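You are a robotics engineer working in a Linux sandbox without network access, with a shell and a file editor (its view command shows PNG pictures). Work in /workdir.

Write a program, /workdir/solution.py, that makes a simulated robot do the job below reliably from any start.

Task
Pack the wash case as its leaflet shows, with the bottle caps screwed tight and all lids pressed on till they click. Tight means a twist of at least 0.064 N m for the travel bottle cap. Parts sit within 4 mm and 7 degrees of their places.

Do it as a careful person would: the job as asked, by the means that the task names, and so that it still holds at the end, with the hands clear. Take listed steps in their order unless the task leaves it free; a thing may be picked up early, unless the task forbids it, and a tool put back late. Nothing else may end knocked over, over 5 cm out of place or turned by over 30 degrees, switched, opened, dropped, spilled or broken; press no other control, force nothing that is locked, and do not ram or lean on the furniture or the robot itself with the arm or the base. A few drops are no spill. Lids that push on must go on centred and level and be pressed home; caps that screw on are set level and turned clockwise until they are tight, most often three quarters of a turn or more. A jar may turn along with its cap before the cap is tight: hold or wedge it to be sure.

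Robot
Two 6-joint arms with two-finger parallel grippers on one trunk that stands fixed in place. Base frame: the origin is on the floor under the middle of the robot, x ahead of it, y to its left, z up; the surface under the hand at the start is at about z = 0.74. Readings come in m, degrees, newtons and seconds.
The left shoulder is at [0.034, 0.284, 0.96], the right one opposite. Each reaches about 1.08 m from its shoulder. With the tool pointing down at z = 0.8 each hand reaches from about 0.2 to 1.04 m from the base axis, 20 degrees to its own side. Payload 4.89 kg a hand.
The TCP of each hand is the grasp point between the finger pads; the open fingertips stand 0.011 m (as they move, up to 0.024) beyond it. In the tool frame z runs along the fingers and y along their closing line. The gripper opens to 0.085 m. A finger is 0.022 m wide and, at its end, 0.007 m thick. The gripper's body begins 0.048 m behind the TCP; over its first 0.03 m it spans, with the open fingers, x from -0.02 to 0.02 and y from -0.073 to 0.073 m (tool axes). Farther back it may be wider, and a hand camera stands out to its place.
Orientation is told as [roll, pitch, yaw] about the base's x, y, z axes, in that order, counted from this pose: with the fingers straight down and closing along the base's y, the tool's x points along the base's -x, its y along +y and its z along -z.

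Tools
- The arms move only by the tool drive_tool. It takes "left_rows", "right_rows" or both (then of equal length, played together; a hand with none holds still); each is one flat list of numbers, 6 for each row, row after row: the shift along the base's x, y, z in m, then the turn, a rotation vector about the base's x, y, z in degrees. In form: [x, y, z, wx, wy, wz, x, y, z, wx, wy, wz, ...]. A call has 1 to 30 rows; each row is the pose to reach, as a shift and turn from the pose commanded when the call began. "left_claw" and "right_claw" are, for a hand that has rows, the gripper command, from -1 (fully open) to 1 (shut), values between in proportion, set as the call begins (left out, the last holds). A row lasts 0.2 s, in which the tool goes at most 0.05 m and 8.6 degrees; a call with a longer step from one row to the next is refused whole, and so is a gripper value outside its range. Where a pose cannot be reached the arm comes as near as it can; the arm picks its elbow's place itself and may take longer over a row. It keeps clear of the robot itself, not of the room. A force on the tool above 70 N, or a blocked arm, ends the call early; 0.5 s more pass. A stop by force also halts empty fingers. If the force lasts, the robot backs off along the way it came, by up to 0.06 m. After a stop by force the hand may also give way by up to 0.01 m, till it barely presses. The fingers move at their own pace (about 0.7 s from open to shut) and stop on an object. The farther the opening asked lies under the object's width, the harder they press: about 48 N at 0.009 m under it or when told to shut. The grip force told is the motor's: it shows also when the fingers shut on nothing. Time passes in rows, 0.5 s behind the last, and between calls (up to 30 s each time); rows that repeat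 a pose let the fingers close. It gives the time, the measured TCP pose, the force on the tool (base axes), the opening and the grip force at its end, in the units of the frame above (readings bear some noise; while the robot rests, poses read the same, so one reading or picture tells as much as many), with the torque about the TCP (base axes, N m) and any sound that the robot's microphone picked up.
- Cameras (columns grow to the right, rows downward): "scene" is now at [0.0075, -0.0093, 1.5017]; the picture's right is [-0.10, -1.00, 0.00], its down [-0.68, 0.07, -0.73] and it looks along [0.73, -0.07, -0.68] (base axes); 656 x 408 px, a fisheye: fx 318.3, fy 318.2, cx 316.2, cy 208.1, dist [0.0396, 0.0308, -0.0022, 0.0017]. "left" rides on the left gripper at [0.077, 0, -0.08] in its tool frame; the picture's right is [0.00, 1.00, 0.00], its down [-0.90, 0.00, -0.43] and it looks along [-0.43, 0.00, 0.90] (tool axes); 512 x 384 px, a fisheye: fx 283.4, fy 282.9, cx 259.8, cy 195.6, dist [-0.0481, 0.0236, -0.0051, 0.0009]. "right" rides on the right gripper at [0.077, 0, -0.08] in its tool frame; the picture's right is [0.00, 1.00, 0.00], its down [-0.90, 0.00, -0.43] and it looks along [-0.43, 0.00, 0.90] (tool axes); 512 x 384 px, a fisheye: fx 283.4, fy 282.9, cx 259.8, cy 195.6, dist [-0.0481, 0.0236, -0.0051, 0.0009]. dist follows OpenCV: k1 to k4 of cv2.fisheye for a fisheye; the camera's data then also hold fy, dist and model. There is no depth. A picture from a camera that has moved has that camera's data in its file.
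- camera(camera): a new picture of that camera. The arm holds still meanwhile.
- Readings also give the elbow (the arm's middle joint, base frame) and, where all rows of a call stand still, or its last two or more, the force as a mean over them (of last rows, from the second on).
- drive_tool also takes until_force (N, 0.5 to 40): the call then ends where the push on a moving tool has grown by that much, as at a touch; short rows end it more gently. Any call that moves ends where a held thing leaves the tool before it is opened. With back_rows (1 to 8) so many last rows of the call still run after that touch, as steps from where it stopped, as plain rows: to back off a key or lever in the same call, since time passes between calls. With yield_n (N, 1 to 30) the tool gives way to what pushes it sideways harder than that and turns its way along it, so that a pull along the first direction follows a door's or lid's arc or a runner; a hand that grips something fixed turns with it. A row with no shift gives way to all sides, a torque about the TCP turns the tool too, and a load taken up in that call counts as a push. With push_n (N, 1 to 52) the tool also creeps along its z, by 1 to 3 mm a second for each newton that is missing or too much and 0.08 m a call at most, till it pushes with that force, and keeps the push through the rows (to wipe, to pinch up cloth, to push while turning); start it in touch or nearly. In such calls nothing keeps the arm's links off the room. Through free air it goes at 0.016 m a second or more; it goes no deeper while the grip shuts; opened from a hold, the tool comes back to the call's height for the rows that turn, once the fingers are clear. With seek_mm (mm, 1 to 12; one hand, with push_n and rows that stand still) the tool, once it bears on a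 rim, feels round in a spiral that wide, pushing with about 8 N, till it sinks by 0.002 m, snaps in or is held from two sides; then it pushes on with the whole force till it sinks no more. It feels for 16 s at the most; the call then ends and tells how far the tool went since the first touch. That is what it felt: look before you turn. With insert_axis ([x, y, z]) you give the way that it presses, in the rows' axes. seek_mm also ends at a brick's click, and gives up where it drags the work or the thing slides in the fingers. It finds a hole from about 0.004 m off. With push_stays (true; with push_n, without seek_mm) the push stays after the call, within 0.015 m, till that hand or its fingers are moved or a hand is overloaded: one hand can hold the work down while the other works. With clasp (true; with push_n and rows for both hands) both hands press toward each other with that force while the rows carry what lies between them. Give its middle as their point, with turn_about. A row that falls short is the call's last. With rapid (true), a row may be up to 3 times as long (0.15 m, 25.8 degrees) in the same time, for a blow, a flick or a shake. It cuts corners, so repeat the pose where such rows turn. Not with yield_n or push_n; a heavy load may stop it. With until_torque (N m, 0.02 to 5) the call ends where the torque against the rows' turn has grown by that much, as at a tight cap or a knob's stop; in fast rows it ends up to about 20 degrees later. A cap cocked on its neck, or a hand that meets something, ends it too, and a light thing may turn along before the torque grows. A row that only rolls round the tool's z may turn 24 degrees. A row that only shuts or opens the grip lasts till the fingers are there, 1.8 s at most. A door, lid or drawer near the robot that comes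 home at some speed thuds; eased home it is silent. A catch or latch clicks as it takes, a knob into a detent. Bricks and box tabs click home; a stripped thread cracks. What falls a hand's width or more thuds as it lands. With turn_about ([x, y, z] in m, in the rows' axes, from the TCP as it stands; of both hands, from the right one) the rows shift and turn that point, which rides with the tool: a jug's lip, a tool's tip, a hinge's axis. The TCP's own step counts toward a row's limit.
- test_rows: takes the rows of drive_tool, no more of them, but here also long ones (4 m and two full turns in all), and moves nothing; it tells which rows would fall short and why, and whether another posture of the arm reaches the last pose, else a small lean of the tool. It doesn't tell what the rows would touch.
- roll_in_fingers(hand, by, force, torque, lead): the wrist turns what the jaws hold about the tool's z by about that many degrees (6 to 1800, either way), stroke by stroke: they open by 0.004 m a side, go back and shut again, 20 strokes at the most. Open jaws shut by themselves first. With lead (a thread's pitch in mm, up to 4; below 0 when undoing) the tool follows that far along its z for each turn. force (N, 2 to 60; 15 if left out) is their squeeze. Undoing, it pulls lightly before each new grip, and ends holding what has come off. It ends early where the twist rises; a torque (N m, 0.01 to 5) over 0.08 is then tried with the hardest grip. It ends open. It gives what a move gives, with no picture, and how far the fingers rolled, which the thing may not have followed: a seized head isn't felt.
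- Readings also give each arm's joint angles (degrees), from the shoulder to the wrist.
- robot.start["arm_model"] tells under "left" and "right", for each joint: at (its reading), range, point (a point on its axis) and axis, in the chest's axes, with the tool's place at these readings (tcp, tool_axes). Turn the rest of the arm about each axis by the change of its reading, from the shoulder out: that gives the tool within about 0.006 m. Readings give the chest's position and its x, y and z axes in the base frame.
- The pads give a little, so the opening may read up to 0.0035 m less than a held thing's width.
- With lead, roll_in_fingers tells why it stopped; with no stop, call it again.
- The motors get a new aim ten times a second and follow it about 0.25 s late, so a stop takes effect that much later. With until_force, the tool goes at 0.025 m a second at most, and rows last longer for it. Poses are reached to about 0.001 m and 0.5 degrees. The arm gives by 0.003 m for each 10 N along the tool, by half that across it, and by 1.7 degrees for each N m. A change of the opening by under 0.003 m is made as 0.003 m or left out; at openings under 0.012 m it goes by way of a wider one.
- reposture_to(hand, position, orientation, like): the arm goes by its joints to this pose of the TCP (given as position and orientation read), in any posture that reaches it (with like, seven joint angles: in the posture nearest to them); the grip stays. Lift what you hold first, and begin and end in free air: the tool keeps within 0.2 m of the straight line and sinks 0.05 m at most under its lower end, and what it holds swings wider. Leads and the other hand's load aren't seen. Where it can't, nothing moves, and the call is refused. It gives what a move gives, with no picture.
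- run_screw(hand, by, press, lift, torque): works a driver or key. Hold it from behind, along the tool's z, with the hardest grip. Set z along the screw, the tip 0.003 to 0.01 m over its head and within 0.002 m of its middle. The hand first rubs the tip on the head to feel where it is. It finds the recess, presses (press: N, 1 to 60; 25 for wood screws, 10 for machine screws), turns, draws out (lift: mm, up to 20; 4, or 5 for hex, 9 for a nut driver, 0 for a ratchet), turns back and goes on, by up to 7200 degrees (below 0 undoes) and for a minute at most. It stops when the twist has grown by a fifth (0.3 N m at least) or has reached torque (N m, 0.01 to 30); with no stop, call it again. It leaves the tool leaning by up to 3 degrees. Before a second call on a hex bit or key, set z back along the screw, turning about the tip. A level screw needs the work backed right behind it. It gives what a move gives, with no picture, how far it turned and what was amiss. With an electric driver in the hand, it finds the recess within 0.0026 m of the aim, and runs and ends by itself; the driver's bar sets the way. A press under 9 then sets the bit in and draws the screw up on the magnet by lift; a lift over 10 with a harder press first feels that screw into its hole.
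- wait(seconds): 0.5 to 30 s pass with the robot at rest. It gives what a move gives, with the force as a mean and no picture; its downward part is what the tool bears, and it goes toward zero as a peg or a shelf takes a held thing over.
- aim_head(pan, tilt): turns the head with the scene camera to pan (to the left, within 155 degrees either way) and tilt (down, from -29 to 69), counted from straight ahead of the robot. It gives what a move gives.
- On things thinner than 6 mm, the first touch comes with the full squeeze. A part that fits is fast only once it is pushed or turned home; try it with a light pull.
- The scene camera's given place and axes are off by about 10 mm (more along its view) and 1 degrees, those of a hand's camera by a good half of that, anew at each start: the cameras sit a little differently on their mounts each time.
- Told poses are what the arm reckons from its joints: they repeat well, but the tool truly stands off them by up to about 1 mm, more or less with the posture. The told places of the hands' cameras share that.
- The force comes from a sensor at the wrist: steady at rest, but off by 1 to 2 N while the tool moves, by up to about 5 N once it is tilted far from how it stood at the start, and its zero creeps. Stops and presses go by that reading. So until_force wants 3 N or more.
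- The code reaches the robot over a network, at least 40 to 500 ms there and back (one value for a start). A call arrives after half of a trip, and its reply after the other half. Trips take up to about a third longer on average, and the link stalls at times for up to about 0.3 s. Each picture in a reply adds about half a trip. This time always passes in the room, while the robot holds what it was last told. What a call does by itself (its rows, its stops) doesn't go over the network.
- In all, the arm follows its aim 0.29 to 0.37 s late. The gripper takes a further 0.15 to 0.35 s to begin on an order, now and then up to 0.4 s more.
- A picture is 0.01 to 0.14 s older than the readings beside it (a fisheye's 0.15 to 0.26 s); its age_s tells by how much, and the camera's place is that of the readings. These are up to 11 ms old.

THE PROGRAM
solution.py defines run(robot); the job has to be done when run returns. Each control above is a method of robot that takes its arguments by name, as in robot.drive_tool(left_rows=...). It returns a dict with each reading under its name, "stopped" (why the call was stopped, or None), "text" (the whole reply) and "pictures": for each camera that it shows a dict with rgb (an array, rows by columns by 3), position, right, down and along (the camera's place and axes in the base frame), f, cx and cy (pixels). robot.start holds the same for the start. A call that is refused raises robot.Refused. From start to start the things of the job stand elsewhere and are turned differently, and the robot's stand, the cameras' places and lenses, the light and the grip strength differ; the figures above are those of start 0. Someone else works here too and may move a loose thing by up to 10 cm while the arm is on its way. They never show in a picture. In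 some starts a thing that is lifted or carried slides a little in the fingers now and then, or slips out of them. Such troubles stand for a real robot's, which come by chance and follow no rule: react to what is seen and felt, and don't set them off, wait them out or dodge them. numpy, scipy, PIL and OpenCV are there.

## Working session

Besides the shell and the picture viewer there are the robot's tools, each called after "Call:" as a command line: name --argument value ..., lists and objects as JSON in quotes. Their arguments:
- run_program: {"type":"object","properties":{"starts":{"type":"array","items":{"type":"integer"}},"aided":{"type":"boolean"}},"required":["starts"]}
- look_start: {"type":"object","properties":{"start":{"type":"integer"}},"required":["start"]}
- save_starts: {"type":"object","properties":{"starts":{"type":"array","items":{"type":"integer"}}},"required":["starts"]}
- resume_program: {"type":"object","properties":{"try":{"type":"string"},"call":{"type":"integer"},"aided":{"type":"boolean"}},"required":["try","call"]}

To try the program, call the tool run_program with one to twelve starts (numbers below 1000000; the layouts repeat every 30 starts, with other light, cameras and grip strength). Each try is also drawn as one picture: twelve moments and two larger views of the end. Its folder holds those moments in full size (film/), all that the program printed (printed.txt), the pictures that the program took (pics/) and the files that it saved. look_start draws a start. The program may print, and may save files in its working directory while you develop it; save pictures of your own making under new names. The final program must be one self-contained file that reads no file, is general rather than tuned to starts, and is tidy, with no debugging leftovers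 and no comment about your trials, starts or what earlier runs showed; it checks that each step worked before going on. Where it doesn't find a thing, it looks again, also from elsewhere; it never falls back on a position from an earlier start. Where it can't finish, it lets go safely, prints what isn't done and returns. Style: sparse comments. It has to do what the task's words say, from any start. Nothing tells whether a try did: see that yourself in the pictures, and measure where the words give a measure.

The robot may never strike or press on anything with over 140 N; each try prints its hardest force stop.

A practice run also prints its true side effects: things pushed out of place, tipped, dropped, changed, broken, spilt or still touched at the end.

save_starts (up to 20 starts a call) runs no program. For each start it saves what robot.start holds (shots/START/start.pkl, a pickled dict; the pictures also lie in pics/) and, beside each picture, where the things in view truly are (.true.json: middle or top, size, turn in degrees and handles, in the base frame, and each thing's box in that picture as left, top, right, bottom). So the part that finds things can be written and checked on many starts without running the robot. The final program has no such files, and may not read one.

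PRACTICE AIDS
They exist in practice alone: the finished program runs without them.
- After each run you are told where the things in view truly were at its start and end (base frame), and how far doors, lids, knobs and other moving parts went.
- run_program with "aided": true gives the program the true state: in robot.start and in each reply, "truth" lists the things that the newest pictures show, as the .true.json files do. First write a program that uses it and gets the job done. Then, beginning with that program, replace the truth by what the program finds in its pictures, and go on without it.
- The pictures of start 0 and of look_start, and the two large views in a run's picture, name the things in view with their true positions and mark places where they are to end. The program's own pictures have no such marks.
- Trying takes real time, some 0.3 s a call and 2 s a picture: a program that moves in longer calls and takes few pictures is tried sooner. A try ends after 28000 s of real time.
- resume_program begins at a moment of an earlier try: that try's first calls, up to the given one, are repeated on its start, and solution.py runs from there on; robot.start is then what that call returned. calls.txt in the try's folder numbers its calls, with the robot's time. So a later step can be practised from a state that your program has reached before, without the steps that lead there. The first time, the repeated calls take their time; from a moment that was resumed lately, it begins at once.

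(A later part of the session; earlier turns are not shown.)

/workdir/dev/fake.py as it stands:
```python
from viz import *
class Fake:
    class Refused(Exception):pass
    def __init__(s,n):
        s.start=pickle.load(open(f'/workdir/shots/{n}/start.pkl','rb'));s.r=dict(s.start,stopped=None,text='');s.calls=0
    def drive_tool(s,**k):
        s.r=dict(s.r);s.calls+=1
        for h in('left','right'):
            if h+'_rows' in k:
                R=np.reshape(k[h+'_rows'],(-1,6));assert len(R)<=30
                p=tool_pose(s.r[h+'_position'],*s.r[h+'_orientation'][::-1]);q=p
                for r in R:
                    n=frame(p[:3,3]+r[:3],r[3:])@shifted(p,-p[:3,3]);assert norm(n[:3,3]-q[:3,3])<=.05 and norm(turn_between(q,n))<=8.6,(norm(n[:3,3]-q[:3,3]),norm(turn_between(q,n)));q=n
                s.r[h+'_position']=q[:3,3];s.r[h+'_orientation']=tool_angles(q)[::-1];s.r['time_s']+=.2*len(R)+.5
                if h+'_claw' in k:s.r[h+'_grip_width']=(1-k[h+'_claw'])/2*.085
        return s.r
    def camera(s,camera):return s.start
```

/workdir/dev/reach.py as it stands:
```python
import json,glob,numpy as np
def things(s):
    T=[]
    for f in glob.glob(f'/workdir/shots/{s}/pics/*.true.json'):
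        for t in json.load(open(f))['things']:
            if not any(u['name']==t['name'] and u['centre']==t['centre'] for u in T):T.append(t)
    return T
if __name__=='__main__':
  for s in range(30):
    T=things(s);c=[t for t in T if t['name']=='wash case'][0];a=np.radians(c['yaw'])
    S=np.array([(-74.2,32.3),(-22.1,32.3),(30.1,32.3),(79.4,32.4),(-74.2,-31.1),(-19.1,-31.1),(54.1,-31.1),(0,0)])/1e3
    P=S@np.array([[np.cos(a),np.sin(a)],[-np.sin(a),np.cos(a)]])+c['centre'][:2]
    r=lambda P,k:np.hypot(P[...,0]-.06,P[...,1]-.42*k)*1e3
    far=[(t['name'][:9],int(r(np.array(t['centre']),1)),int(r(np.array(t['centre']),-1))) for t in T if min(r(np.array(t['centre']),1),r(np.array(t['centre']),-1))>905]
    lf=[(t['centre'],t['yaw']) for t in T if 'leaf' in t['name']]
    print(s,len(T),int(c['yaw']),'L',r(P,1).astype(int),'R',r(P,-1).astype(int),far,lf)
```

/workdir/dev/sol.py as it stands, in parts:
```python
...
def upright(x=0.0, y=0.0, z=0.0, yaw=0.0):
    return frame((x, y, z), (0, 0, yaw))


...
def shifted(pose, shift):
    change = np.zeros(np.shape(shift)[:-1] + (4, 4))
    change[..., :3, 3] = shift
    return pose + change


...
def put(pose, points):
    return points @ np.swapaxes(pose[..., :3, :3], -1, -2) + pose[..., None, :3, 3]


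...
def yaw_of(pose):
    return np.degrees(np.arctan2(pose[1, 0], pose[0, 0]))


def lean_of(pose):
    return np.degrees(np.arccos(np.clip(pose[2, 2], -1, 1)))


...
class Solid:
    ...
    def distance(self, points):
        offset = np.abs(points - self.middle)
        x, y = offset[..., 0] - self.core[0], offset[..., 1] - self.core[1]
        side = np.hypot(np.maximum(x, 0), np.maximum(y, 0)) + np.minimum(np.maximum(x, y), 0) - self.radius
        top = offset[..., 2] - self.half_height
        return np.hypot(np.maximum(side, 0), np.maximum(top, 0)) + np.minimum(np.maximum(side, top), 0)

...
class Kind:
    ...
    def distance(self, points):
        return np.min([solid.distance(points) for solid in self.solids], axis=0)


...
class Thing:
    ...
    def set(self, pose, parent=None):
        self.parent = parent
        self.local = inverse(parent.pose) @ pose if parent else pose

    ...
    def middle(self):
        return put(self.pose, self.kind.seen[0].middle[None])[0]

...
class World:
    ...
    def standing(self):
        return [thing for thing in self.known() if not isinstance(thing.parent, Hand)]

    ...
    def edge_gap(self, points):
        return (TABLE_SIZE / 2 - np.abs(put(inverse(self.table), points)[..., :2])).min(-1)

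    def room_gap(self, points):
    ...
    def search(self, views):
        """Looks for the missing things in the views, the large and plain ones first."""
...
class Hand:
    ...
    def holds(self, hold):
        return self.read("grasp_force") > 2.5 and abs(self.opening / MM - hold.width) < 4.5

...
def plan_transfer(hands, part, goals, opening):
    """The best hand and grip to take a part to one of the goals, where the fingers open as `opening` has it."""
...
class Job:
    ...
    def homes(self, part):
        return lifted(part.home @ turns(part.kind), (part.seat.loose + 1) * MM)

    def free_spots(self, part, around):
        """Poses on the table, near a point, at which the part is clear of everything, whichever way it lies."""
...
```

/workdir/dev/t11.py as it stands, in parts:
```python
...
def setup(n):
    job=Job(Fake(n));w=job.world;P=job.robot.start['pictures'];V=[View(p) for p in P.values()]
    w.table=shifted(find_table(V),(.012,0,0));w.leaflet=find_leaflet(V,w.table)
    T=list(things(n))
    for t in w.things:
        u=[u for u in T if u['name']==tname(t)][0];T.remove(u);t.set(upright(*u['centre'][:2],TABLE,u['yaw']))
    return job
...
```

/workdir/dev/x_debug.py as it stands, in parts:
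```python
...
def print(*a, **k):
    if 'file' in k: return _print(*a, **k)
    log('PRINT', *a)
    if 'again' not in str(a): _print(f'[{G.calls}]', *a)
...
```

```bash
cd /workdir/dev; cat src/45_world.py
```

```text
# ---------------------------------------------------------------- the table and what stands on it

TABLE_SIZE = np.array([0.60, 1.05])


def plan_grid(pose, size, cell, z):
    """Points of a level grid round `pose`; rows run along its x."""
    x, y = np.meshgrid(*(np.arange(-(n // 2), n // 2 + 1) * cell for n in np.round(np.divide(size, cell))),
                       indexing="ij")
    return put(pose, np.stack([x, y, np.full(x.shape, z - pose[2, 3])], -1))


def find_table(views, guess=None):
    """Pose of the table top: the rectangle of its size that holds the most wood."""
    marks = [np.where(view.labels == 0, 1, -0.05 * (view.light > -0.6)).astype(np.float32) for view in views]
    stages = [(0.01, 2.0, 30, 0.6)] * (guess is None) + [(0.004, 0.5, 5, 0.05), (0.002, 0.15, 3, 0.008)]
    pose = upright(0.7, 0, TABLE) if guess is None else guess
    for cell, step, steps, slack in stages:
        size = np.round(TABLE_SIZE / cell / 2).astype(int) * 2 + 1
        extent = TABLE_SIZE + 2 * slack + (0.9 if slack > 0.1 else 0.06)
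        grid = plan_grid(pose, extent, cell, TABLE)
        wood = sum(sample(mark, view.project(grid)) for view, mark in zip(views, marks))
        middle = (np.array(wood.shape[::-1]) - 1) / 2
        best = -np.inf
        for yaw in np.arange(-steps, steps + 1) * step:
            turned = cv2.warpAffine(wood, cv2.getRotationMatrix2D(middle, -yaw, 1), wood.shape[::-1])
            held = cv2.blur(turned, tuple(size[::-1]), borderType=cv2.BORDER_CONSTANT)
            _, most, _, at = cv2.minMaxLoc(held)
            if most > best:
                best, found = most, pose @ upright(yaw=yaw) @ upright(*((at - middle)[::-1] * cell))
        pose = found
    return pose if best > 0.2 else guess


def find_leaflet(views, table):
    """Pose of the middle of the leaflet's lower edge: the foremost place of its size that hides the wood."""
    best, woods = -np.inf, [view.where("wood") for view in views]
    for yaw in np.arange(-15, 16, 1.5):
        pose = table @ upright(0.19, 0, 0, yaw)
        grid = plan_grid(pose, (0.36, 0.64), 0.002, TABLE)
        wood = np.max([sample(wood, view.project(grid)) for view, wood in zip(views, woods)], axis=0)
        score = -cv2.blur(wood, (215, 95)) - 0.0005 * np.arange(len(grid))[:, None]
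        score = score[47:-47, 107:-107]
        if score.max() > best:
            at = np.unravel_index(score.argmax(), score.shape)
            best, found = score.max(), upright(*grid[47:, 107:][at], yaw_of(pose)) @ upright(-0.094)
    return found


# The walls in the table's frame, and the leaflet on its stand in its own.
BACK_WALL, LEFT_WALL, LEFT_WALL_END = 0.325, 0.548, -0.64
LEAFLET_SLOPE, LEAFLET_HEIGHT, LEAFLET_HALF_WIDTH, LEAFLET_DEPTH = 0.52, 0.27, 0.21, 0.195
LEAFLET = np.array([(x, y, z) for z in np.linspace(0, LEAFLET_HEIGHT, 6) for x in (LEAFLET_SLOPE * z, LEAFLET_DEPTH)
                    for y in np.linspace(-LEAFLET_HALF_WIDTH, LEAFLET_HALF_WIDTH, 8)])

# How far a pose is expected to be off: along (mm) and round (degrees) two level axes and the upright one.
NEARLY = np.array([6, 6, 0, 0, 0, 8])
ROUGHLY = np.array([15, 15, 0, 0, 0, 8])
GRIPPED = np.array([1, 1, 0, 0, 0, 0.4])
SEATED = np.array([0.7, 0.7, 0, 0, 0, 0.7])
SETTLED = np.array([2, 2, 1, 0, 0, 3])
FREELY = np.array([15, 15, 15, 25, 25, 25])
FIXED = np.zeros(6)

ATTITUDES = [upright(yaw=heading) @ frame(turn=(0, lean, 0))
             for lean, count in zip(range(0, 181, 30), (1, 6, 10, 12, 10, 6, 1))
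             for heading in np.arange(count) * 360 / count]


class Thing:
    """A part on the table, in the case or in a hand; its pose is None while it is not known."""

    def __init__(self, name, kind, host=None, seat=None):
        self.name, self.kind, self.host, self.seat = name, kind, host, seat
        self.parent = self.local = self.last_seen = self.last_yaw = self.hold = self.rest = self.imprint = None
        self.seen_from, self.turned = np.inf, 0.0
        self.sought = self.fallen = self.doubted = self.done = False

    @property
    def pose(self):
        if self.parent is None:
            return self.local
        return None if self.parent.pose is None else self.parent.pose @ self.local

    def set(self, pose, parent=None):
        self.parent = parent
        self.local = inverse(parent.pose) @ pose if parent else pose

    def lose(self):
        """Forgets where it is; lost from a hand or from the case, it may have landed any way round."""
        if self.pose is not None:
            self.last_seen, self.last_yaw = self.middle, yaw_of(self.pose)
        self.fallen |= self.parent is not None
        self.set(None)
        self.seen_from, self.sought = np.inf, False

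    @property
    def middle(self):
        return put(self.pose, self.kind.seen[0].middle[None])[0]

    @property
    def home(self):
        return self.host.pose @ frame(MM * np.array([self.seat.x, self.seat.y, self.seat.z]))

    @property
    def set_in(self):
        """Its pose when it has been put in its place but is not fastened yet."""
        return lifted(self.home, bool(self.seat.fasten) * self.seat.loose * MM)

    def recentre(self):
        """Drops the offsets from their seats that fits gave it and its host, as these hold the case's error too."""
        if self.host:
            self.local[:2, 3] = MM * self.seat.x, MM * self.seat.y
            self.host.recentre()

    def stands_on(self, other):
        return isinstance(self.parent, Thing) and (self.parent is other or self.parent.stands_on(other))

    @property
    def floor(self):
        """The height under which the tray hides it."""
        return TABLE + CASE.height + 0.5 * MM if isinstance(self.parent, Thing) else 0.0

    def distance(self, points):
        return self.kind.distance(put(inverse(self.pose), points))

    def clouds(self):
        return [np.maximum(put(self.pose, solid.points), (-9, -9, self.floor)) for solid in self.kind.solids]


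class World:
    def __init__(self, things):
        self.things, self.case = things, things[0]
        self.table = self.leaflet = None

    def known(self):
        return [thing for thing in self.things if thing.pose is not None]

    def missing(self):
        return [thing for thing in self.things if thing.local is None]

    def standing(self):
        return [thing for thing in self.known() if not isinstance(thing.parent, Hand)]

    def skyline(self):
        tops = [highest(thing.pose, thing.kind.points) for thing in self.standing()]
        return max(tops + [TABLE + CASE_LID.height]) + 0.014

    def relief(self, margin):
        """A function that gives, for points, the height of whatever stands within a margin of them."""
        cell, corner = 3 * MM, np.array([0.0, -0.9])
        heights = np.full((600, 600), TABLE, np.float32)
        clouds = [cloud for thing in self.standing() for cloud in thing.clouds()]
        for cloud in sorted(clouds, key=lambda cloud: cloud[:, 2].max()):
            hull = cv2.convexHull(np.round((cloud[:, :2] - corner) / cell).astype(np.int32))
            cv2.fillConvexPoly(heights, hull, cloud[:, 2].max())
        heights = widened(heights, round(margin / cell))
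        return lambda points: sample(heights, (points[..., :2] - corner) / cell, TABLE, cv2.INTER_NEAREST)

    def edge_gap(self, points):
        return (TABLE_SIZE / 2 - np.abs(put(inverse(self.table), points)[..., :2])).min(-1)

    def room_gap(self, points):
        x, y, _ = np.moveaxis(put(inverse(self.table), points), -1, 0)
        walls = np.minimum(np.maximum(LEFT_WALL - y, LEFT_WALL_END - x), BACK_WALL - x)
        x, y, z = np.moveaxis(put(inverse(self.leaflet), points), -1, 0)
        face = (LEAFLET_SLOPE * z - x) / np.hypot(1, LEAFLET_SLOPE)
        side, front = np.abs(y) - LEAFLET_HALF_WIDTH, np.maximum(face, z - LEAFLET_HEIGHT)
        stand = np.hypot(np.maximum(side, 0), np.maximum(front, 0)) + np.minimum(np.maximum(side, front), 0)
        return np.minimum(walls, stand)

    def room_cost(self, hand, poses, points, radii, margin):
        """For each pose, a cost for nearing the room, the parked arm or the limits, and how far it is past them."""
        arm = posture(hand.side, poses)
        parked_gap = norm(np.minimum(points - hand.other.parking, (np.inf, np.inf, 0))) - ARM_RADIUS
        gap = (np.minimum(self.room_gap(points), parked_gap) - radii).min(-1)
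        cost = (np.maximum(0.03 - gap, 0) / 0.012) ** 2 + (np.maximum(0.01 - gap, 0) / 0.003) ** 2
        cost += (np.maximum(28 - arm.bend, 0) / 14) ** 2 + (np.maximum(np.abs(arm.wrist) - 140, 0) / 25) ** 2
        return cost, np.maximum(arm.excess, (margin - gap) / MM)

    def crowding(self, hand, poses, opening, load=None, ignore=None, margin=MM):
        """The room's cost with one for nearing the things; infinite where the arm would touch them or the table."""
        index = np.flatnonzero(posture(hand.side, poses).excess < 0)
        points, radii = spheres(hand.side, poses[index], opening, load)
        total, excess = self.room_cost(hand, poses[index], points, radii, margin + 3 * MM)
        radii[radii == ARM_RADIUS] += 0.012
        bottoms = points[..., 2] - radii
        total[(excess > 0) | (bottoms.min(1) < TABLE + 1.5 * MM)] = np.inf
        for thing in self.standing():
            if thing is not ignore:
                middle = put(thing.pose, UP[None] * thing.kind.height / 2)[0]
                reach = np.hypot(thing.kind.radius, thing.kind.height / 2) + 0.01
                rows, columns = np.nonzero((bottoms < middle[2] + reach) & np.isfinite(total)[:, None])
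                near = norm(points[rows, columns] - middle) < reach + radii[columns]
                rows, columns = rows[near], columns[near]
                gaps = thing.distance(points[rows, columns]) - radii[columns]
                gap = np.ones(len(index))
                np.minimum.at(gap, rows, gaps)
                total += np.where(gap > margin, (np.maximum(7 * MM - gap, 0) / (4 * MM)) ** 2, np.inf)
        cost = np.full(len(poses), np.inf)
        cost[index] = total
        return cost

    @staticmethod
    def fingers(view):
        pieces = [put(view.tool, piece) for piece in gripper(view.opening)] if view.hand else []
        return view.cover(pieces, 3 if view.hand and view.hand.calibrated else 14)

    def hidden(self, view, thing):
        """Mask of where the picture cannot show the thing's outline."""
        points = np.vstack(thing.clouds()[:len(thing.kind.seen)])[::7]
        rays = np.linspace(points, view.pose[:3, 3], 48)[1:]
        clouds = []
        for other in self.known():
            if other is not thing:
                in_front = not thing.stands_on(other) and other.distance(rays).min() < 4 * MM
                above = other.stands_on(thing) or thing is self.case and isinstance(other.parent, Hand)
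                if in_front or above or other.kind.colour == thing.kind.colour:
                    clouds += other.clouds()
        return view.cover(clouds, 2) | self.fingers(view)

    def measure(self, thing, views, give, guess=None, **options):
        """Fits the thing to the views that show it best; its known pose stays as it is."""
        options.setdefault("lenient", guess is None)
        known = thing.local
        if guess is not None:
            thing.set(guess, thing.parent)
        pose, middle = thing.pose, thing.middle
        views = [view for view in sorted(views, key=lambda view: view.remoteness(middle))[:4]
                 if view.remoteness(middle) < 1.2]
        masks = [self.hidden(view, thing) for view in views]
        thing.local = known
        if not views:
            return Fit(pose, 0, np.zeros((0, 2)))
        give = give * np.array([1, 1, 1, 1, 1, thing.kind.oblong or thing.fallen])
        return fit(thing.kind, pose, views, masks, give, upright(*middle, yaw_of(pose)), thing.floor, **options)

    def colour_votes(self, colour, view, grids, behind=None):
        """For the points of some grids: whether the view shows the colour there, and whether it shows them at all."""
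        clouds = [put(self.leaflet, LEAFLET)]
        clouds += [cloud for thing in self.known() if thing is not behind for cloud in thing.clouds()]
        free = 1 - (view.cover(clouds, 1) | self.fingers(view)).astype(np.float32)
        both = np.dstack([view.where(colour) * free, free])
        return np.moveaxis([sample(both, view.project(grid)) for grid in grids], -1, 0)

    def candidates(self, kind, views, count):
        """Upright poses on the table at which the kind's colour fills its shape, and little round it."""
        cell = 4 * MM if kind is CASE else 2.5 * MM
        shape = kind.seen[0]
        grids = [plan_grid(self.table, TABLE_SIZE, cell, TABLE + shape.middle[2] + shape.half_height * level)
                 for level in ((0.9,) if kind.oblong else (-0.9, 0.9))]
        own, shown = sum(self.colour_votes(kind.colour, view, grids) for view in views)
        grid, filled = grids[-1], np.mean(own / (shown + 0.25), axis=0)
        size = 2 * (norm(shape.core) + shape.radius)
        best, yaws = np.zeros(filled.shape), np.zeros(filled.shape)
        for yaw in range(0, 180, 6) if kind.oblong else (0,):
            depth = shape.distance(plan_grid(upright(yaw=-yaw), (size + 0.03,) * 2, cell, shape.middle[2]))
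            inner, outer = depth < 0, (depth > 5 * MM) & (depth < 14 * MM)
            patch = inner / inner.sum() - 0.5 * outer / outer.sum()
            score = cv2.filter2D(filled, -1, patch, borderType=cv2.BORDER_CONSTANT)
            yaws[score > best] = yaw
            best = np.maximum(best, score)
        best *= self.edge_gap(grid) > 0.4 * shape.radius
        found = []
        while len(found) < count and best.max() > 0.2:
            at = np.unravel_index(best.argmax(), best.shape)
            found.append(upright(*grid[at][:2], TABLE, yaw_of(self.table) + yaws[at]))
            best[norm(grid - grid[at]) < max(0.6 * size, 0.025)] = 0
        return found

    def locate(self, thing, views):
        """The best firm fit of a missing thing, upright anywhere on the table, or None."""
        guesses = self.candidates(thing.kind, views, 5 if thing.kind.colour == "white" else 3)
        if thing is self.case:
            guesses = [guess @ turn for guess in guesses for turn in turns(CASE)
                       if thing.last_yaw is None or abs(wrap(yaw_of(guess @ turn) - thing.last_yaw)) < 90]
        fits = [self.measure(thing, views, ROUGHLY, guess, reach=14 if thing is self.case else 8) for guess in guesses]
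        fits = [found for found in fits
                if found.sure and not found.slack.size and self.plausible(thing, found.pose, views)]
        return max(fits, key=lambda found: found.share, default=None)

    def search(self, views):
        """Looks for the missing things in the views, the large and plain ones first."""
        things = [thing for thing in self.missing() if not thing.fallen]
        for thing in sorted(things, key=lambda thing: (thing.kind.colour == "white", -thing.kind.radius)):
            found = self.locate(thing, views)
            if found:
                thing.set(found.pose)
                thing.seen_from = min(view.remoteness(thing.middle) for view in views)

    def plausible(self, thing, pose, views):
        """Whether the place is free, and whether a red part is hollow just if it should be."""
        middle = put(pose, thing.kind.seen[0].middle[None])
        if any(other.distance(middle)[0] < 3 * MM for other in self.standing()):
            return False
        return thing.kind.colour != "red" or (hollowness(pose, views) > 0.12) == (thing.kind is DISH)

    def observe(self, view, wanted=()):
        """Checks the loose things that the view shows, and looks for those that are missing."""
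        for thing in self.known():
            if thing.parent is None and view.remoteness(thing.middle) < 0.55:
                self.track(thing, view, thing in wanted)
        self.search([view])

    def track(self, thing, view, wanted):
        before, remoteness = thing.pose, view.remoteness(thing.middle)
        found = self.measure(thing, [view], NEARLY, reach=8)
        if thing.kind.oblong and not thing.fallen and found.shown >= 60 and found.share < 0.72:
            # A shoved thing still matches with the edges that run its way, so a fresh search gets to compete.
            thing.lose()
            rival = self.locate(thing, [view])
            thing.set(before)
            found = rival if rival and rival.share > found.share + 0.15 else found
        pose = found.update(before)
        shift = norm(pose[:3, 3] - before[:3, 3])
        news = shift > 10 * MM if thing is self.case else shift > 4 * MM or remoteness < thing.seen_from
        if found.sure and (wanted or news):
            thing.set(pose)
            thing.seen_from = remoteness
        elif found.absent:
            thing.lose()

    def sightings(self, kind, views):
        """A few points, over the table or over things, round which the views agree on the kind's colour."""
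        cell, size = 6 * MM, max(kind.height, 2 * kind.radius)
        grids = np.array([plan_grid(self.table, TABLE_SIZE, cell, TABLE + z) for z in np.arange(cell / 2, 0.22, cell)])
        score = np.zeros(grids.shape[:3])
        for view in views:
            own, shown = self.colour_votes(kind.colour, view, grids, behind=self.case)
            eye = view.pose[:3, 3]
            backdrop = eye + (grids - eye) * (eye[2] - TABLE) / np.maximum(eye[2] - grids[..., 2:], MM)
            score += (1.5 * own - 0.5 * shown) * (self.edge_gap(backdrop) > 0 if kind.colour == "white" else 1)
        score = gaussian_filter(score / max(len(views), 2), 0.8)
        score[grids[..., 2] > self.relief(0.012)(grids[0]) + size] = 0
        found = []
        while len(found) < 3 and score.max() > 0.25:
            near = norm(grids - grids[np.unravel_index(score.argmax(), score.shape)]) < size
            found.append(grids[near & (score > 0.7 * score.max())].mean(0))
            score[near] = 0
        return found

    def landed_home(self, part, views):
        """Tells whether a fallen part lies in its own place."""
        if part.host.pose is None:
            return False
        part.set(part.set_in, part.host)
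        found = self.measure(part, views, SETTLED, reach=6, lenient=False)
        part.set(lifted(part.home, np.clip(found.pose[2, 3], part.home[2, 3], part.pose[2, 3]) - part.home[2, 3]),
                 part.host)
        off = found.pose[:3, 3] - part.pose[:3, 3]
        part.fallen = not (found.sure and norm(off) < 4.5 * MM and abs(off[2]) < 2 * MM)
        if part.fallen:
            part.set(None)
        return not part.fallen

    def recognise(self, part, views, point):
        """Fits a fallen part, any way round, to what the views show near a point; tells whether it is there."""
        kind, case = part.kind, self.case
        point = next((found for found in self.sightings(kind, views) if norm(found - point) < 0.06), point)
        in_case = case.pose is not None and case.distance(np.array([[*point[:2], TABLE + 0.01]]))[0] < 0
        support = case if in_case else None
        fits = []
        for attitude in ATTITUDES:
            for yaw in (0, 45, 90, 135) if kind.oblong else (0,):
                part.set(frame(point) @ attitude @ upright(yaw=yaw) @ frame(-kind.seen[0].middle), support)
                fits.append(self.measure(part, views, FREELY, reach=14, lenient=False))
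        best = max(fits, key=lambda found: found.matched / (found.shown + 30))
        part.set(best.pose, support)
        masks = [self.hidden(view, part) for view in views]
        part.set(right_way_round(kind, best.pose, views, masks), support)
        found = self.measure(part, views, FREELY, reach=5)
        if lean_of(found.pose) < 30:
            level = upright(*part.middle, yaw_of(found.pose)) @ frame(-kind.seen[0].middle)
            level = self.measure(part, views, 3 * SETTLED, level, reach=8, lenient=True)
            found = level if level.matched > 0.9 * found.matched else found
        if not found.sure or lowest(found.pose, kind.points) < TABLE - 5 * MM:
            part.set(None)
        elif lean_of(found.pose) < 8 and found.pose[2, 3] < TABLE + 4 * MM:
            part.set(upright(*found.pose[:2, 3], TABLE, yaw_of(found.pose)))
            part.fallen = False
        else:
            part.set(found.pose, support)
        return part.pose is not None


def right_way_round(kind, pose, views, masks):
    """The pose or its turn end over end, whichever has the kind's mark where the views show it."""
    def contrast(pose):
        first, second = (put(pose, kind.seen[-1].ring(*ring)) for ring in kind.mark)
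        normals = unit(np.cross(np.roll(first, -1, 0) - np.roll(first, 1, 0), second - first))
        normals *= np.sign(dot(normals, first - put(pose, kind.seen[0].middle[None])))[:, None]
        falls = []
        for view, hidden in zip(views, masks):
            pixels = view.project(np.linspace(first, second, 14))
            shown = (dot(normals, unit(view.pose[:3, 3] - first)) > 0.3) & ~sample(hidden, pixels, 1).any(0)
            light = sample(view.light, pixels)
            falls += list((np.maximum.accumulate(light) - light).max(0)[shown])
        return np.median(falls) if len(falls) > 10 else 0.12

    both = [pose, pose @ frame(kind.height * UP, (180, 0, 0))]
    return max(both, key=contrast) if kind.mark else min(both, key=lean_of) if kind is SOAP else pose


def hollowness(pose, views):
    """How sharply the brightness changes across the top of a red part: little on the lid, much in the dish."""
    grid = plan_grid(pose, (0.068, 0.044), 2 * MM, pose[2, 3] + 0.02)
    for view in sorted(views, key=lambda view: view.remoteness(pose[:3, 3])):
        pixels = view.project(grid)
        red = cv2.erode(sample(view.where("red"), pixels), np.ones((3, 3))) > 0.7
        if red.mean() > 0.35:
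            return np.percentile(np.hypot(*np.gradient(sample(view.light, pixels)))[red], 90)
    return 0.0
```

```bash
cd /workdir/dev; cat src/50_hand.py; sed -n 80,200p x_debug.py
```

```text
# ---------------------------------------------------------------- moving a hand

# Metres of way that a metre of each position and a degree of each angle count for.
WORTH = np.array([1, 1, 1, 0.0015, 0.0015, 0.0015])
LOWER_HALF = unit(np.array([(x - 1, y - 1, -z) for x, y, z in np.ndindex(3, 3, 2)]))


def rows_along(way, step):
    """Tool poses along a way given in coordinates, at most a step or the turn of a row apart."""
    change = np.diff(way, axis=0)
    rows = np.maximum(norm(change[:, :3]) / step, (np.abs(change[:, 3]) + norm(change[:, 4:])) / 8.2)
    run = np.r_[0, np.cumsum(rows + 1e-9)]
    marks = np.linspace(0, run[-1], int(run[-1]) + 2)[1:]
    return [tool_pose(row[:3], *row[3:]) for row in np.stack([np.interp(marks, run, axis) for axis in way.T], -1)]


def cheapest_way(nodes, rates, start, end):
    """A smoothed chain of neighbouring nodes of a lattice that has a cost per metre at each; None if there is none."""
    number = np.arange(rates.size).reshape(rates.shape)
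    start, end, rates = number[start], number[end], rates.flatten()
    rates[[start, end]] = 1
    padded = np.pad(number, 1, constant_values=-1)
    windows = np.lib.stride_tricks.sliding_window_view(padded, (3, 3, 3))[..., 1:, :, :].reshape(rates.size, -1)
    here, there = np.nonzero(windows >= 0)[0], windows[windows >= 0]
    costs = (rates[here] + rates[there]) * (norm((nodes[there] - nodes[here]) * WORTH) + 1e-6)
    graph = csr_matrix((costs, (here, there)), shape=(rates.size,) * 2)
    total, before = csgraph.dijkstra(graph, indices=start, return_predecessors=True)
    if np.isinf(total[end]):
        return None
    chain = [end]
    while chain[0] != start:
        chain.insert(0, before[chain[0]])
    return gaussian_filter1d(nodes[[start] * 3 + chain + [end] * 3], 0.8, axis=0, mode="nearest")


class Hand:
    """One arm: its readings, the pose it was last told, and moves that keep clear of things."""

    def __init__(self, job, name):
        self.job, self.name, self.side = job, name, 1 if name == "left" else -1
        self.aim = self.pose
        self.mount = self.told_mount = inverse(self.pose) @ told_pose(job.robot.start["pictures"][name])
        self.parking = np.array([0.42, 0.27 * self.side, 1.03])
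        self.calibrated = self.parked = self.wary = False

    @property
    def other(self):
        return next(hand for hand in self.job.hands if hand is not self)

    def read(self, key):
        return np.asarray(self.job.reading[f"{self.name}_{key}"], float)

    @property
    def pose(self):
        return tool_pose(self.read("position"), *self.read("orientation")[::-1])

    @property
    def opening(self):
        return round(float(np.clip(self.read("grip_width"), 0, 0.085)), 4)

    @property
    def wrench(self):
        return np.r_[self.read("contact_force"), self.read("ft_torque")]

    @property
    def load(self):
        return next((thing for thing in self.job.world.things if thing.parent is self), None)

    def holds(self, hold):
        return self.read("grasp_force") > 2.5 and abs(self.opening / MM - hold.width) < 4.5

    def check_grip(self):
        part = self.load
        if part and not self.holds(part.hold):
            part.lose()
            raise Trouble(f"the {part.name} slipped out of the fingers")

    def load_points(self):
        return put(self.load.local, self.load.kind.skin) if self.load else None

    def drive(self, poses, opening=None, free=True, **options):
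        """Plays tool poses as rows; tells whether it got through, and a free move without leaning on anything."""
        steps = [(start, end[:3, 3] - start[:3, 3], turn_between(start, end))
                 for start, end in zip([self.aim, *poses], poses)]
        poses = [nudged(start, share * shift, share * turn) for start, shift, turn in steps
                 for share in np.linspace(0, 1, int(max(norm(shift) / 0.048, norm(turn) / 8.4)) + 2)[1:]]
        while poses:
            rows = []
            while poses and len(rows) < 180 and norm(turn_between(self.aim, poses[0])) < 170:
                last = poses.pop(0)
                rows += [*(last[:3, 3] - self.aim[:3, 3]), *turn_between(self.aim, last)]
            order = {f"{self.name}_rows": [float(value) for value in rows], **options}
            if opening is not None:
                order[f"{self.name}_claw"] = float(np.clip(1 - 2 * opening / 0.085, -1, 1))
            self.job.note(self.job.robot.drive_tool(**order))
            miss, twist = self.pose[:3, 3] - last[:3, 3], turn_between(last, self.pose)
            astray = norm(miss) > 0.015 or norm(twist) > 10 or norm(self.wrench[:3]) > 15
            failed = self.job.reading["stopped"] or free and astray
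            self.aim = self.pose if failed else last
            self.check_grip()
            if failed:
                return False
        if free:
            share = 0.3 if norm(miss) < 1.5 * MM and norm(twist) < 1 else 1.0
            self.aim = nudged(self.aim, share * miss, share * twist)
        return True

    def coordinates(self, pose):
        """Position, yaw, pitch and roll, with the yaw counted the way that the wrist's range allows."""
        return np.r_[pose[:3, 3], posture(self.side, pose).yaw, tool_angles(pose)[1:]]

    def between(self, start, goal, step=0.04):
        return rows_along(np.array([self.coordinates(start), self.coordinates(goal)]), step)

    def go(self, goal, step=0.04, rest=0, **options):
        return self.drive(self.between(self.aim, goal, step) + [goal] * rest, **options)

    def grip(self, opening, free=True):
        self.drive([self.aim] * 5, opening, free)

    def push(self, force, poses=None, **options):
        """Presses straight down; the arm is then told a deeper pose than `aim` till it is free again."""
        return self.drive(poses or [self.aim] * 6, free=False, push_n=force, insert_axis=[0, 0, -1], **options)

    def raised(self, poses, opening, load=None):
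        """The poses, lifted till hand and load pass over everything on the table."""
        points, radii = spheres(self.side, poses, opening, load)
        return lifted(poses, np.maximum(self.job.world.skyline() - (points[..., 2] - radii).min(-1), 0))

    def passing(self, poses, relief):
        """The poses at the height for travel: high if empty, and low with a load, so that it cannot fall far."""
        if not self.load or self.job.world.missing():
            return self.raised(poses, self.opening, self.load_points())
        points, radii = spheres(self.side, poses, self.opening, self.load_points())
        balls = radii > 0
        shells = points[:, balls, None] + radii[balls, None, None] * LOWER_HALF
        points = np.concatenate([points[:, ~balls], shells.reshape(len(poses), -1, 3)], 1)
        return lifted(poses, (relief(points) - points[..., 2]).max(1) + self.load.kind.headroom * MM)

    def route(self, goal):
        """The cheapest way over to the goal, in coordinates, through a lattice of places and stages of the turn."""
        world = self.job.world
        start, end = self.coordinates(self.aim), self.coordinates(goal)
        length, ahead = norm(end[:2] - start[:2]), unit((end[:3] - start[:3] + 1e-9) * (1, 1, 0))
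        beyond = np.array([20, 40, 60, 80, 100, 125, 150, 180, 220, 260]) * MM
        along = np.r_[-beyond[::-1], np.linspace(0, length, int(length / 0.02) + 2), length + beyond]
        across = np.r_[-beyond[::-1], 0, beyond]
        places = (along[:, None, None] * ahead + across[:, None] * np.cross(UP, ahead)).reshape(-1, 3)
        relief, nodes, rates, excesses = world.relief(0.015), [], [], []
        for stage in np.linspace(start, end, int(norm(end[3:] - start[3:]) / 15) + 2):
            poses = self.passing(shifted(tool_pose((*start[:2], stage[2]), *stage[3:]), places), relief)
            points, radii = spheres(self.side, poses, self.opening, self.load_points(), every=9)
            rate, excess = world.room_cost(self, poses, points, radii, 4 * MM)
            if self.load:
                fall = lowest(poses, self.load_points()) - TABLE
                rate += fall / 0.012 + (np.maximum(0.08 - world.edge_gap(poses[:, :3, 3]), 0) / 0.03) ** 2
            nodes.append(np.c_[poses[:, :3, 3], np.tile(stage[3:], (len(poses), 1))])
            rates.append(1 + rate + 20 * np.maximum(excess, 0))
            excesses.append(excess)
        rates, excesses = np.reshape([rates, excesses], (2, -1, len(along), len(across)))
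        ends = (0, len(beyond), len(beyond)), (len(rates) - 1, len(along) - len(beyond) - 1, len(beyond))
        rates[excesses > max(excesses[ends[0]], 0)] = np.inf
        way = cheapest_way(np.vstack(nodes), rates, *ends)
        if way is None:
            raise NoWay(f"the {self.name} hand finds no clear way")
        way = np.array([self.coordinates(pose) for pose in
                        self.passing(np.array([self.aim, *rows_along(way, 0.005)]), world.relief(0.009))])
        run = np.r_[0, np.cumsum(norm(np.diff(way * WORTH * (1, 1, 0, 1, 1, 1), axis=0)))]
        way[:, 2] = (way[:, 2] - 1.5 * np.maximum(np.abs(run[:, None] - run) - 0.005, 0)).max(1)
        return way

    def travel(self, goal, opening=None):
        self.parked = False
        if not self.load:
            self.rise()
        way = self.route(goal)
        up = rows_along(np.array([self.coordinates(self.aim), way[0]]), 0.015)
        over = rows_along(way, 0.016 if self.load else 0.04)
        if self.load:
            goal = lifted(goal, max(over[-1][2, 3] - goal[2, 3], 0))
        down = self.between(over[-1], goal, 0.015)
        self.follow(up + up[-1:] + over + over[-1:] + down + [goal], opening)

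    def rise(self, rest=0):
        high = self.raised(self.pose, self.opening)
        goal = lifted(self.aim, high[2, 3] - self.aim[2, 3])
        if high[2, 3] - self.pose[2, 3] > 4 * MM:
            self.follow(self.between(self.aim, goal, 0.02) + [goal] * rest)

    def follow(self, poses, opening=None):
        """Goes through free air; if held up, comes back the same way, and feels its way from then on."""
        way = np.array([self.aim, *poses])
        if not self.drive(poses, opening, **({"until_force": 15} if self.wary else {})):
            self.wary = True
            reached = np.abs(way - self.pose).sum((1, 2)).argmin()
            self.drive(list(way[max(reached - 1, 0)::-1]), until_force=15)
            raise Trouble(f"the {self.name} hand was held up on its way")

    def park(self):
        if not self.parked:
            spots = np.array([tool_pose((x, y * self.side, 1.03), 0)
                              for x, y in ((0.42, 0.27), (0.36, 0.22), (0.42, 0.2), (0.3, 0.18))])
            spot = spots[self.job.world.crowding(self, spots, 0.085).argmin()]
            self.travel(spot)
            self.parking, self.parked = spot[:3, 3], True

    def viewpoint(self, target, distance, turn=0, slant=0):
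        """A free pose from which the camera sees the target from about this side and distance."""
        outward = unit((target - (0.06, 0.42 * self.side, 0)) * (1, 1, 0))
        heading = np.degrees(np.arctan2(outward[1], outward[0]))
        eye = np.array([0.077, 0, -0.08]) + distance * unit(np.array([-0.22, 0, 1]))
        options = np.array([(swing, lean) for swing in (0, 20, -20, 40, -40, 70, -70)
                            for lean in range(0, 56 - slant, 8)])
        poses = np.array([frame(target, lean * np.cross(outward, UP))
                          @ tool_pose((0, 0, 0), heading + turn + swing, -slant) @ frame(-eye)
                          for swing, lean in options])
        poses = self.raised(poses, self.opening, self.load_points())
        cost = self.job.world.crowding(self, poses, self.opening, self.load_points())
        cost += (options[:, 0] / 40) ** 2 + (options[:, 1] / 25) ** 2
        return poses[cost.argmin()] if cost.min() < 12 else None

    def picture(self):
        return View(self.job.robot.camera(camera=self.name)["pictures"][self.name], self)
def after_observe(w, r, view, wanted=()):
    s = []
    for t in w.things:
        e = terr(t)
        if t.local is None: s.append(f'{t.name}:LOST')
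        elif e is not None and (norm(e[:3]) > 2.5 or isinstance(t.parent, Hand) or t.kind is CASE): s.append(f'{t.name}:{e}')
    log('   errs', ' '.join(s))
wrap_method(World, 'observe', after=after_observe)
def after_measure(w, r, thing, views, give, guess=None, **k):
    if guess is None and k.get('reach') != 14 and (thing.parent is not None or not r.sure or thing.kind is CASE):
        d = inverse(thing.pose) @ r.pose
        if r.shown: log(f'   fit {thing.name} give{give[0]} {r.matched}/{r.shown}={r.share:.2f} move', (r.pose[:3, 3] - thing.pose[:3, 3]) * 1e3, turn_between(thing.pose, r.pose))
wrap_method(World, 'measure', after=after_measure)
for _n in ('pick', 'place', 'screw', 'press', 'set_down', 'stage', 'find', 'calibrate', 'finish', 'find_fallen'):
    if hasattr(Job, _n):
        def _b(self, *a, _n=_n, **k):
            log('==', _n, *[getattr(x, 'name', '') or (f'{x.hold} lean {180 - lean_of(x.grasp):.0f} rest {lean_of(x.rest):.0f} cost {x.cost:.1f}' if isinstance(x, Grip) else '') for x in a])
        wrap_method(Job, _n, before=_b)
def after_lower(job, r, hand, way):
    p = hand.load
    log(f'   LOWER {p.name} {"corner" if len(way) > 3 else "straight"} felt', r[:3], 'height', round((p.pose[2, 3] - p.home[2, 3]) * 1e3 - p.seat.loose, 1))
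wrap_method(Job, 'lower', after=after_lower)
def after_follow(im, r, view, local):
    if r is not None: log('   SLID?', (r[:3, 3] - local[:3, 3]) * 1e3, turn_between(local, r))
wrap_method(Imprint, 'follow', after=after_follow)
def after_recognise(w, r, part, views, point):
    T = [u for u in G.last_truth or [] if u['name'] == tname(part)]
    u = min(T, key=lambda u: norm(np.array(u['centre']) - point)) if T else {}
    log('   RECOGNISE', part.name, r, point, 'views', len(views), '' if not r else f'lean {lean_of(part.pose):.0f} err {terr(part)} parent {part.parent is not None}', 'truth', u.get('centre'), u.get('tilt'))
wrap_method(World, 'recognise', after=after_recognise)
wrap_method(World, 'landed_home', after=lambda w, r, part, views: r and log('   RECOGNISE', part.name, 'HOME', terr(part)))
def before_pack(job, part):
    log('######## pack', part.name, 'cpu', round(time.process_time()))
    pickle.dump(state(job), open(f'state{G.calls}.pkl', 'wb'))
    if CFG.get('until') == part.name: raise Trouble('debug stop')
wrap_method(Job, 'pack', before=before_pack)
_init = Job.__init__
def init(self, robot):
    if CFG.get('resume'): robot.start = dict(robot.start, pictures={k: dict(position=[0,0,0],right=[1,0,0],down=[0,1,0],along=[0,0,1]) for k in ('left','right')})
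    _init(self, robot); G.job = self
Job.__init__ = init
if CFG.get('resume'):
    def survey(job):
        restore(job, pickle.load(open(CFG['resume'], 'rb')))
        G.calls = int(CFG['resume'].split('state')[-1][:-4])
    Job.survey = survey
    _pack = Job.pack
    Job.pack = lambda job, part: None if part.done else _pack(job, part)
G.rel = {}
def cap_rel(truth, name):
    b = [u for u in truth if u['name'] == name]; caps = [u for u in truth if u['name'] == 'travel bottle cap']
    if not b or not caps: return None
    c = min(caps, key=lambda u: norm(np.array(u['centre'][:2]) - b[0]['centre'][:2]))
    return c['yaw'] - b[0]['yaw'] if norm(np.array(c['centre'][:2]) - b[0]['centre'][:2]) < 0.01 else None
def before_screw(job, cap):
    if G.last_truth: G.rel[cap.host.name] = cap_rel(G.last_truth, cap.host.name)
wrap_method(Job, 'screw', before=before_screw)
def verdict(robot):
    truth = robot.camera(camera='scene').get('truth')
    if not truth: return ''
    pickle.dump(truth, open('end_truth.pkl', 'wb'))
    c = [u for u in truth if u['name'] == 'wash case']
    if not c: return 'case unseen'
    poses = {'wash case': upright(*c[0]['centre'][:2], TABLE, c[0]['yaw'])}; bad = []
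    for t in G.job.parts:
        poses[t.name] = poses[t.host.name] @ frame(MM * np.array([t.seat.x, t.seat.y, t.seat.z]))
        want = put(poses[t.name], UP[None] * t.kind.height / 2)[0]
        T = [u for u in truth if u['name'] == tname(t)]
        if not T: bad.append(t.name + ':unseen'); continue
        e = min(((np.array(u['centre']) - want) * 1e3 for u in T), key=norm)
        if norm(e[:2]) > 2.8 or abs(e[2]) > 0.75: bad.append(f'{t.name}:{np.round(e, 1)}')
    caps = [None if r is None or cap_rel(truth, n) is None else int((r - cap_rel(truth, n)) % 360 + 360) for n, r in G.rel.items()]
    return f"VERDICT {'BAD ' + ' '.join(bad[:4]) if bad else 'ok'} caps {caps}"
_run = run
def run(robot):
    try: _run(Spy(robot))
    except Exception:
        log(traceback.format_exc()); raise
    v = verdict(robot); log(v)
    _print('time', G.job.reading['time_s'], 'calls', G.calls, 'cpu', round(time.process_time()), v)
```

```bash
cd /workdir/dev; cat t11.py; cat > t29.py <<'EOF'
# planner with one part shoved: t29.py NAMEPATTERN layouts...
from t11 import *
import re
def free(job,part,pose):
    w=job.world;pts=put(pose,part.kind.skin)
    if w.edge_gap(pts).min()<0.005 or w.room_gap(pts).min()<0.005: return False
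    return all(t.distance(pts).min()>0.008 for t in w.standing() if t is not part)
pat=sys.argv[1];N=int(sys.argv[2])
for n in map(int,sys.argv[3:]):
    job=setup(n);w=job.world;s='';t0=time.time()
    for part in job.parts:
        if re.search(pat,part.name):
            base=part.pose;s+=f' | {part.name}:'
            for a in np.arange(N)*2*np.pi/N:
                p=None
                for r in (.1,.08,.06,.04):
                    q=shifted(base,(r*np.cos(a),r*np.sin(a),0))
                    if free(job,part,q): p=q;break
                if p is None: s+=' -';continue
                part.set(p)
                p2=plan_transfer(job.hands,part,job.homes(part),ajar);st=''
                if p2 is None:
                    spots=job.free_spots(part,(w.table@upright(-0.18,-0.1 if part.middle[1]<0 else 0.15))[:3,3])
                    p2=plan_transfer(job.hands,part,spots,wide);st='s'
                if p2 is None: s+=f' NONE{np.round(p[:2,3],2).tolist()}y{yaw_of(p):.0f}'
                else: s+=f" {st}{p2[0].name[0]}{part.kind.holds.index(p2[1].hold)}/{180-lean_of(p2[1].grasp):.0f}"
        part.set(part.home,part.host)
    print(n,s,round(time.time()-t0),flush=True)
EOF
(timeout 560 python3 t29.py 'case lid' 8 $(seq 0 14) > /tmp/a.txt &  timeout 560 python3 t29.py 'case lid' 8 $(seq 15 29) > /tmp/b.txt; wait); cat /tmp/a.txt /tmp/b.txt
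```

```text
# planner on all layouts from the truth
from t9 import *
from fake import Fake
from reach import things
tables=pickle.load(open('tables.pkl','rb'))
def setup(n):
    job=Job(Fake(n));w=job.world;P=job.robot.start['pictures'];V=[View(p) for p in P.values()]
    w.table=shifted(find_table(V),(.012,0,0));w.leaflet=find_leaflet(V,w.table)
    T=list(things(n))
    for t in w.things:
        u=[u for u in T if u['name']==tname(t)][0];T.remove(u);t.set(upright(*u['centre'][:2],TABLE,u['yaw']))
    return job
if __name__=='__main__':
  for n in map(int,sys.argv[1:]):
    job=setup(n);s='';t0=time.time()
    for part in job.parts:
        p=plan_transfer(job.hands,part,job.homes(part),ajar)
        if p is None:s+=f' {part.name}:NONE'
        else:
            s+=f" {p[0].name[0]}{tool_angles(p[1].grasp)[1]:.0f}"+"abcd"[part.kind.holds.index(p[1].hold)].strip('a')
            for h in job.hands:h.parked=h is not p[0]
        part.set(lifted(part.home,part.seat.loose*MM*bool(part.seat.fasten)),part.host)
        if part.seat.fasten=='screw':
            q=plan_stroke(job.hands,part);s+='[NONE]' if q is None else f"[{q[0].name[0]}{tool_angles(q[1])[1]:.0f}:{q[2]}]"
        if part.seat.fasten=='press':
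            q=plan_press(job.hands,part);s+='[NONE]' if q is None else f"[{q[0].name[0]}{tool_angles(q[1])[1]:.0f}]"
        part.set(part.home,part.host)
    print(n,s.replace('-0(','0(').replace('-0:','0:').replace('-0]','0]'),round(time.time()-t0))
0  | wash case lid: r0/0 r0/0 r0/0 r0/0 r0/0 r0/0 - r0/0 0
1  | wash case lid: r0/6 r0/0 r0/0 r0/0 r0/0 - - - 0
2  | wash case lid: r0/6 r0/6 r0/6 l0/0 r0/6 r0/6 r0/6 r0/6 1
3  | wash case lid: r0/24 - - r0/0 r0/0 r0/0 r0/0 r0/12 0
4  | wash case lid: r0/6 r0/0 r0/0 r0/0 r0/0 r0/0 r0/0 r0/0 0
5  | wash case lid: NONE[1.05, -0.39]y-91 NONE[1.02, -0.32]y-91 r0/6 r0/6 r0/6 - - - 1
6  | wash case lid: r0/0 r0/0 r0/0 r0/0 r0/0 r0/0 - r0/0 0
7  | wash case lid: r0/0 - - - r0/0 r0/0 r0/0 r0/0 0
8  | wash case lid: r0/0 r0/0 r0/0 r0/0 r0/0 - - - 0
9  | wash case lid: r0/18 r0/6 r0/6 r0/6 r0/6 r0/6 r0/6 r0/6 1
10  | wash case lid: NONE[1.04, -0.3]y117 NONE[1.01, -0.23]y117 r0/18 r0/18 r0/18 r0/18 - r0/18 1
11  | wash case lid: r0/0 r0/0 r0/0 r0/0 r0/0 - - - 0
12  | wash case lid: r0/18 r0/18 r0/6 r0/0 r0/0 r0/0 - r0/12 0
13  | wash case lid: r0/6 r0/0 r0/0 r0/0 r0/0 r0/0 r0/0 r0/0 0
14  | wash case lid: - NONE[1.02, -0.23]y117 r0/42 r0/42 - - - - 1
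15  | wash case lid: r0/48 r0/30 r0/12 - r0/6 - - - 0
16  | wash case lid: - r0/42 r0/0 r0/0 - - - - 0
17  | wash case lid: NONE[1.05, -0.43]y-106 r0/48 r0/12 r0/12 r0/12 - - - 1
18  | wash case lid: r0/6 r0/0 r0/0 r0/0 r0/0 r0/0 r0/0 r0/0 0
19  | wash case lid: - - r0/0 r0/0 r0/0 r0/0 r0/0 - 0
20  | wash case lid: r0/30 r0/6 - - r0/0 r0/0 r0/0 r0/6 0
21  | wash case lid: r0/12 r0/0 r0/0 r0/0 r0/0 r0/0 r0/0 r0/0 0
22  | wash case lid: r0/36 r0/12 r0/0 r0/0 r0/0 r0/0 - r0/6 0
23  | wash case lid: r0/24 r0/6 r0/0 r0/0 r0/0 r0/0 - r0/0 0
24  | wash case lid: r0/0 r0/0 r0/24 r0/42 - - - r0/0 0
25  | wash case lid: r0/12 r0/0 r0/0 r0/0 r0/0 - - - 0
26  | wash case lid: r0/30 r0/30 r0/6 - r0/0 r0/0 r0/0 r0/18 0
27  | wash case lid: r0/6 r0/0 r0/0 r0/0 r0/0 r0/0 r0/0 r0/0 0
28  | wash case lid: r0/12 r0/6 r0/0 r0/0 r0/0 r0/0 - r0/0 0
29  | wash case lid: r0/12 r0/12 r0/12 r0/12 r0/12 r0/12 r0/12 r0/12 1
```

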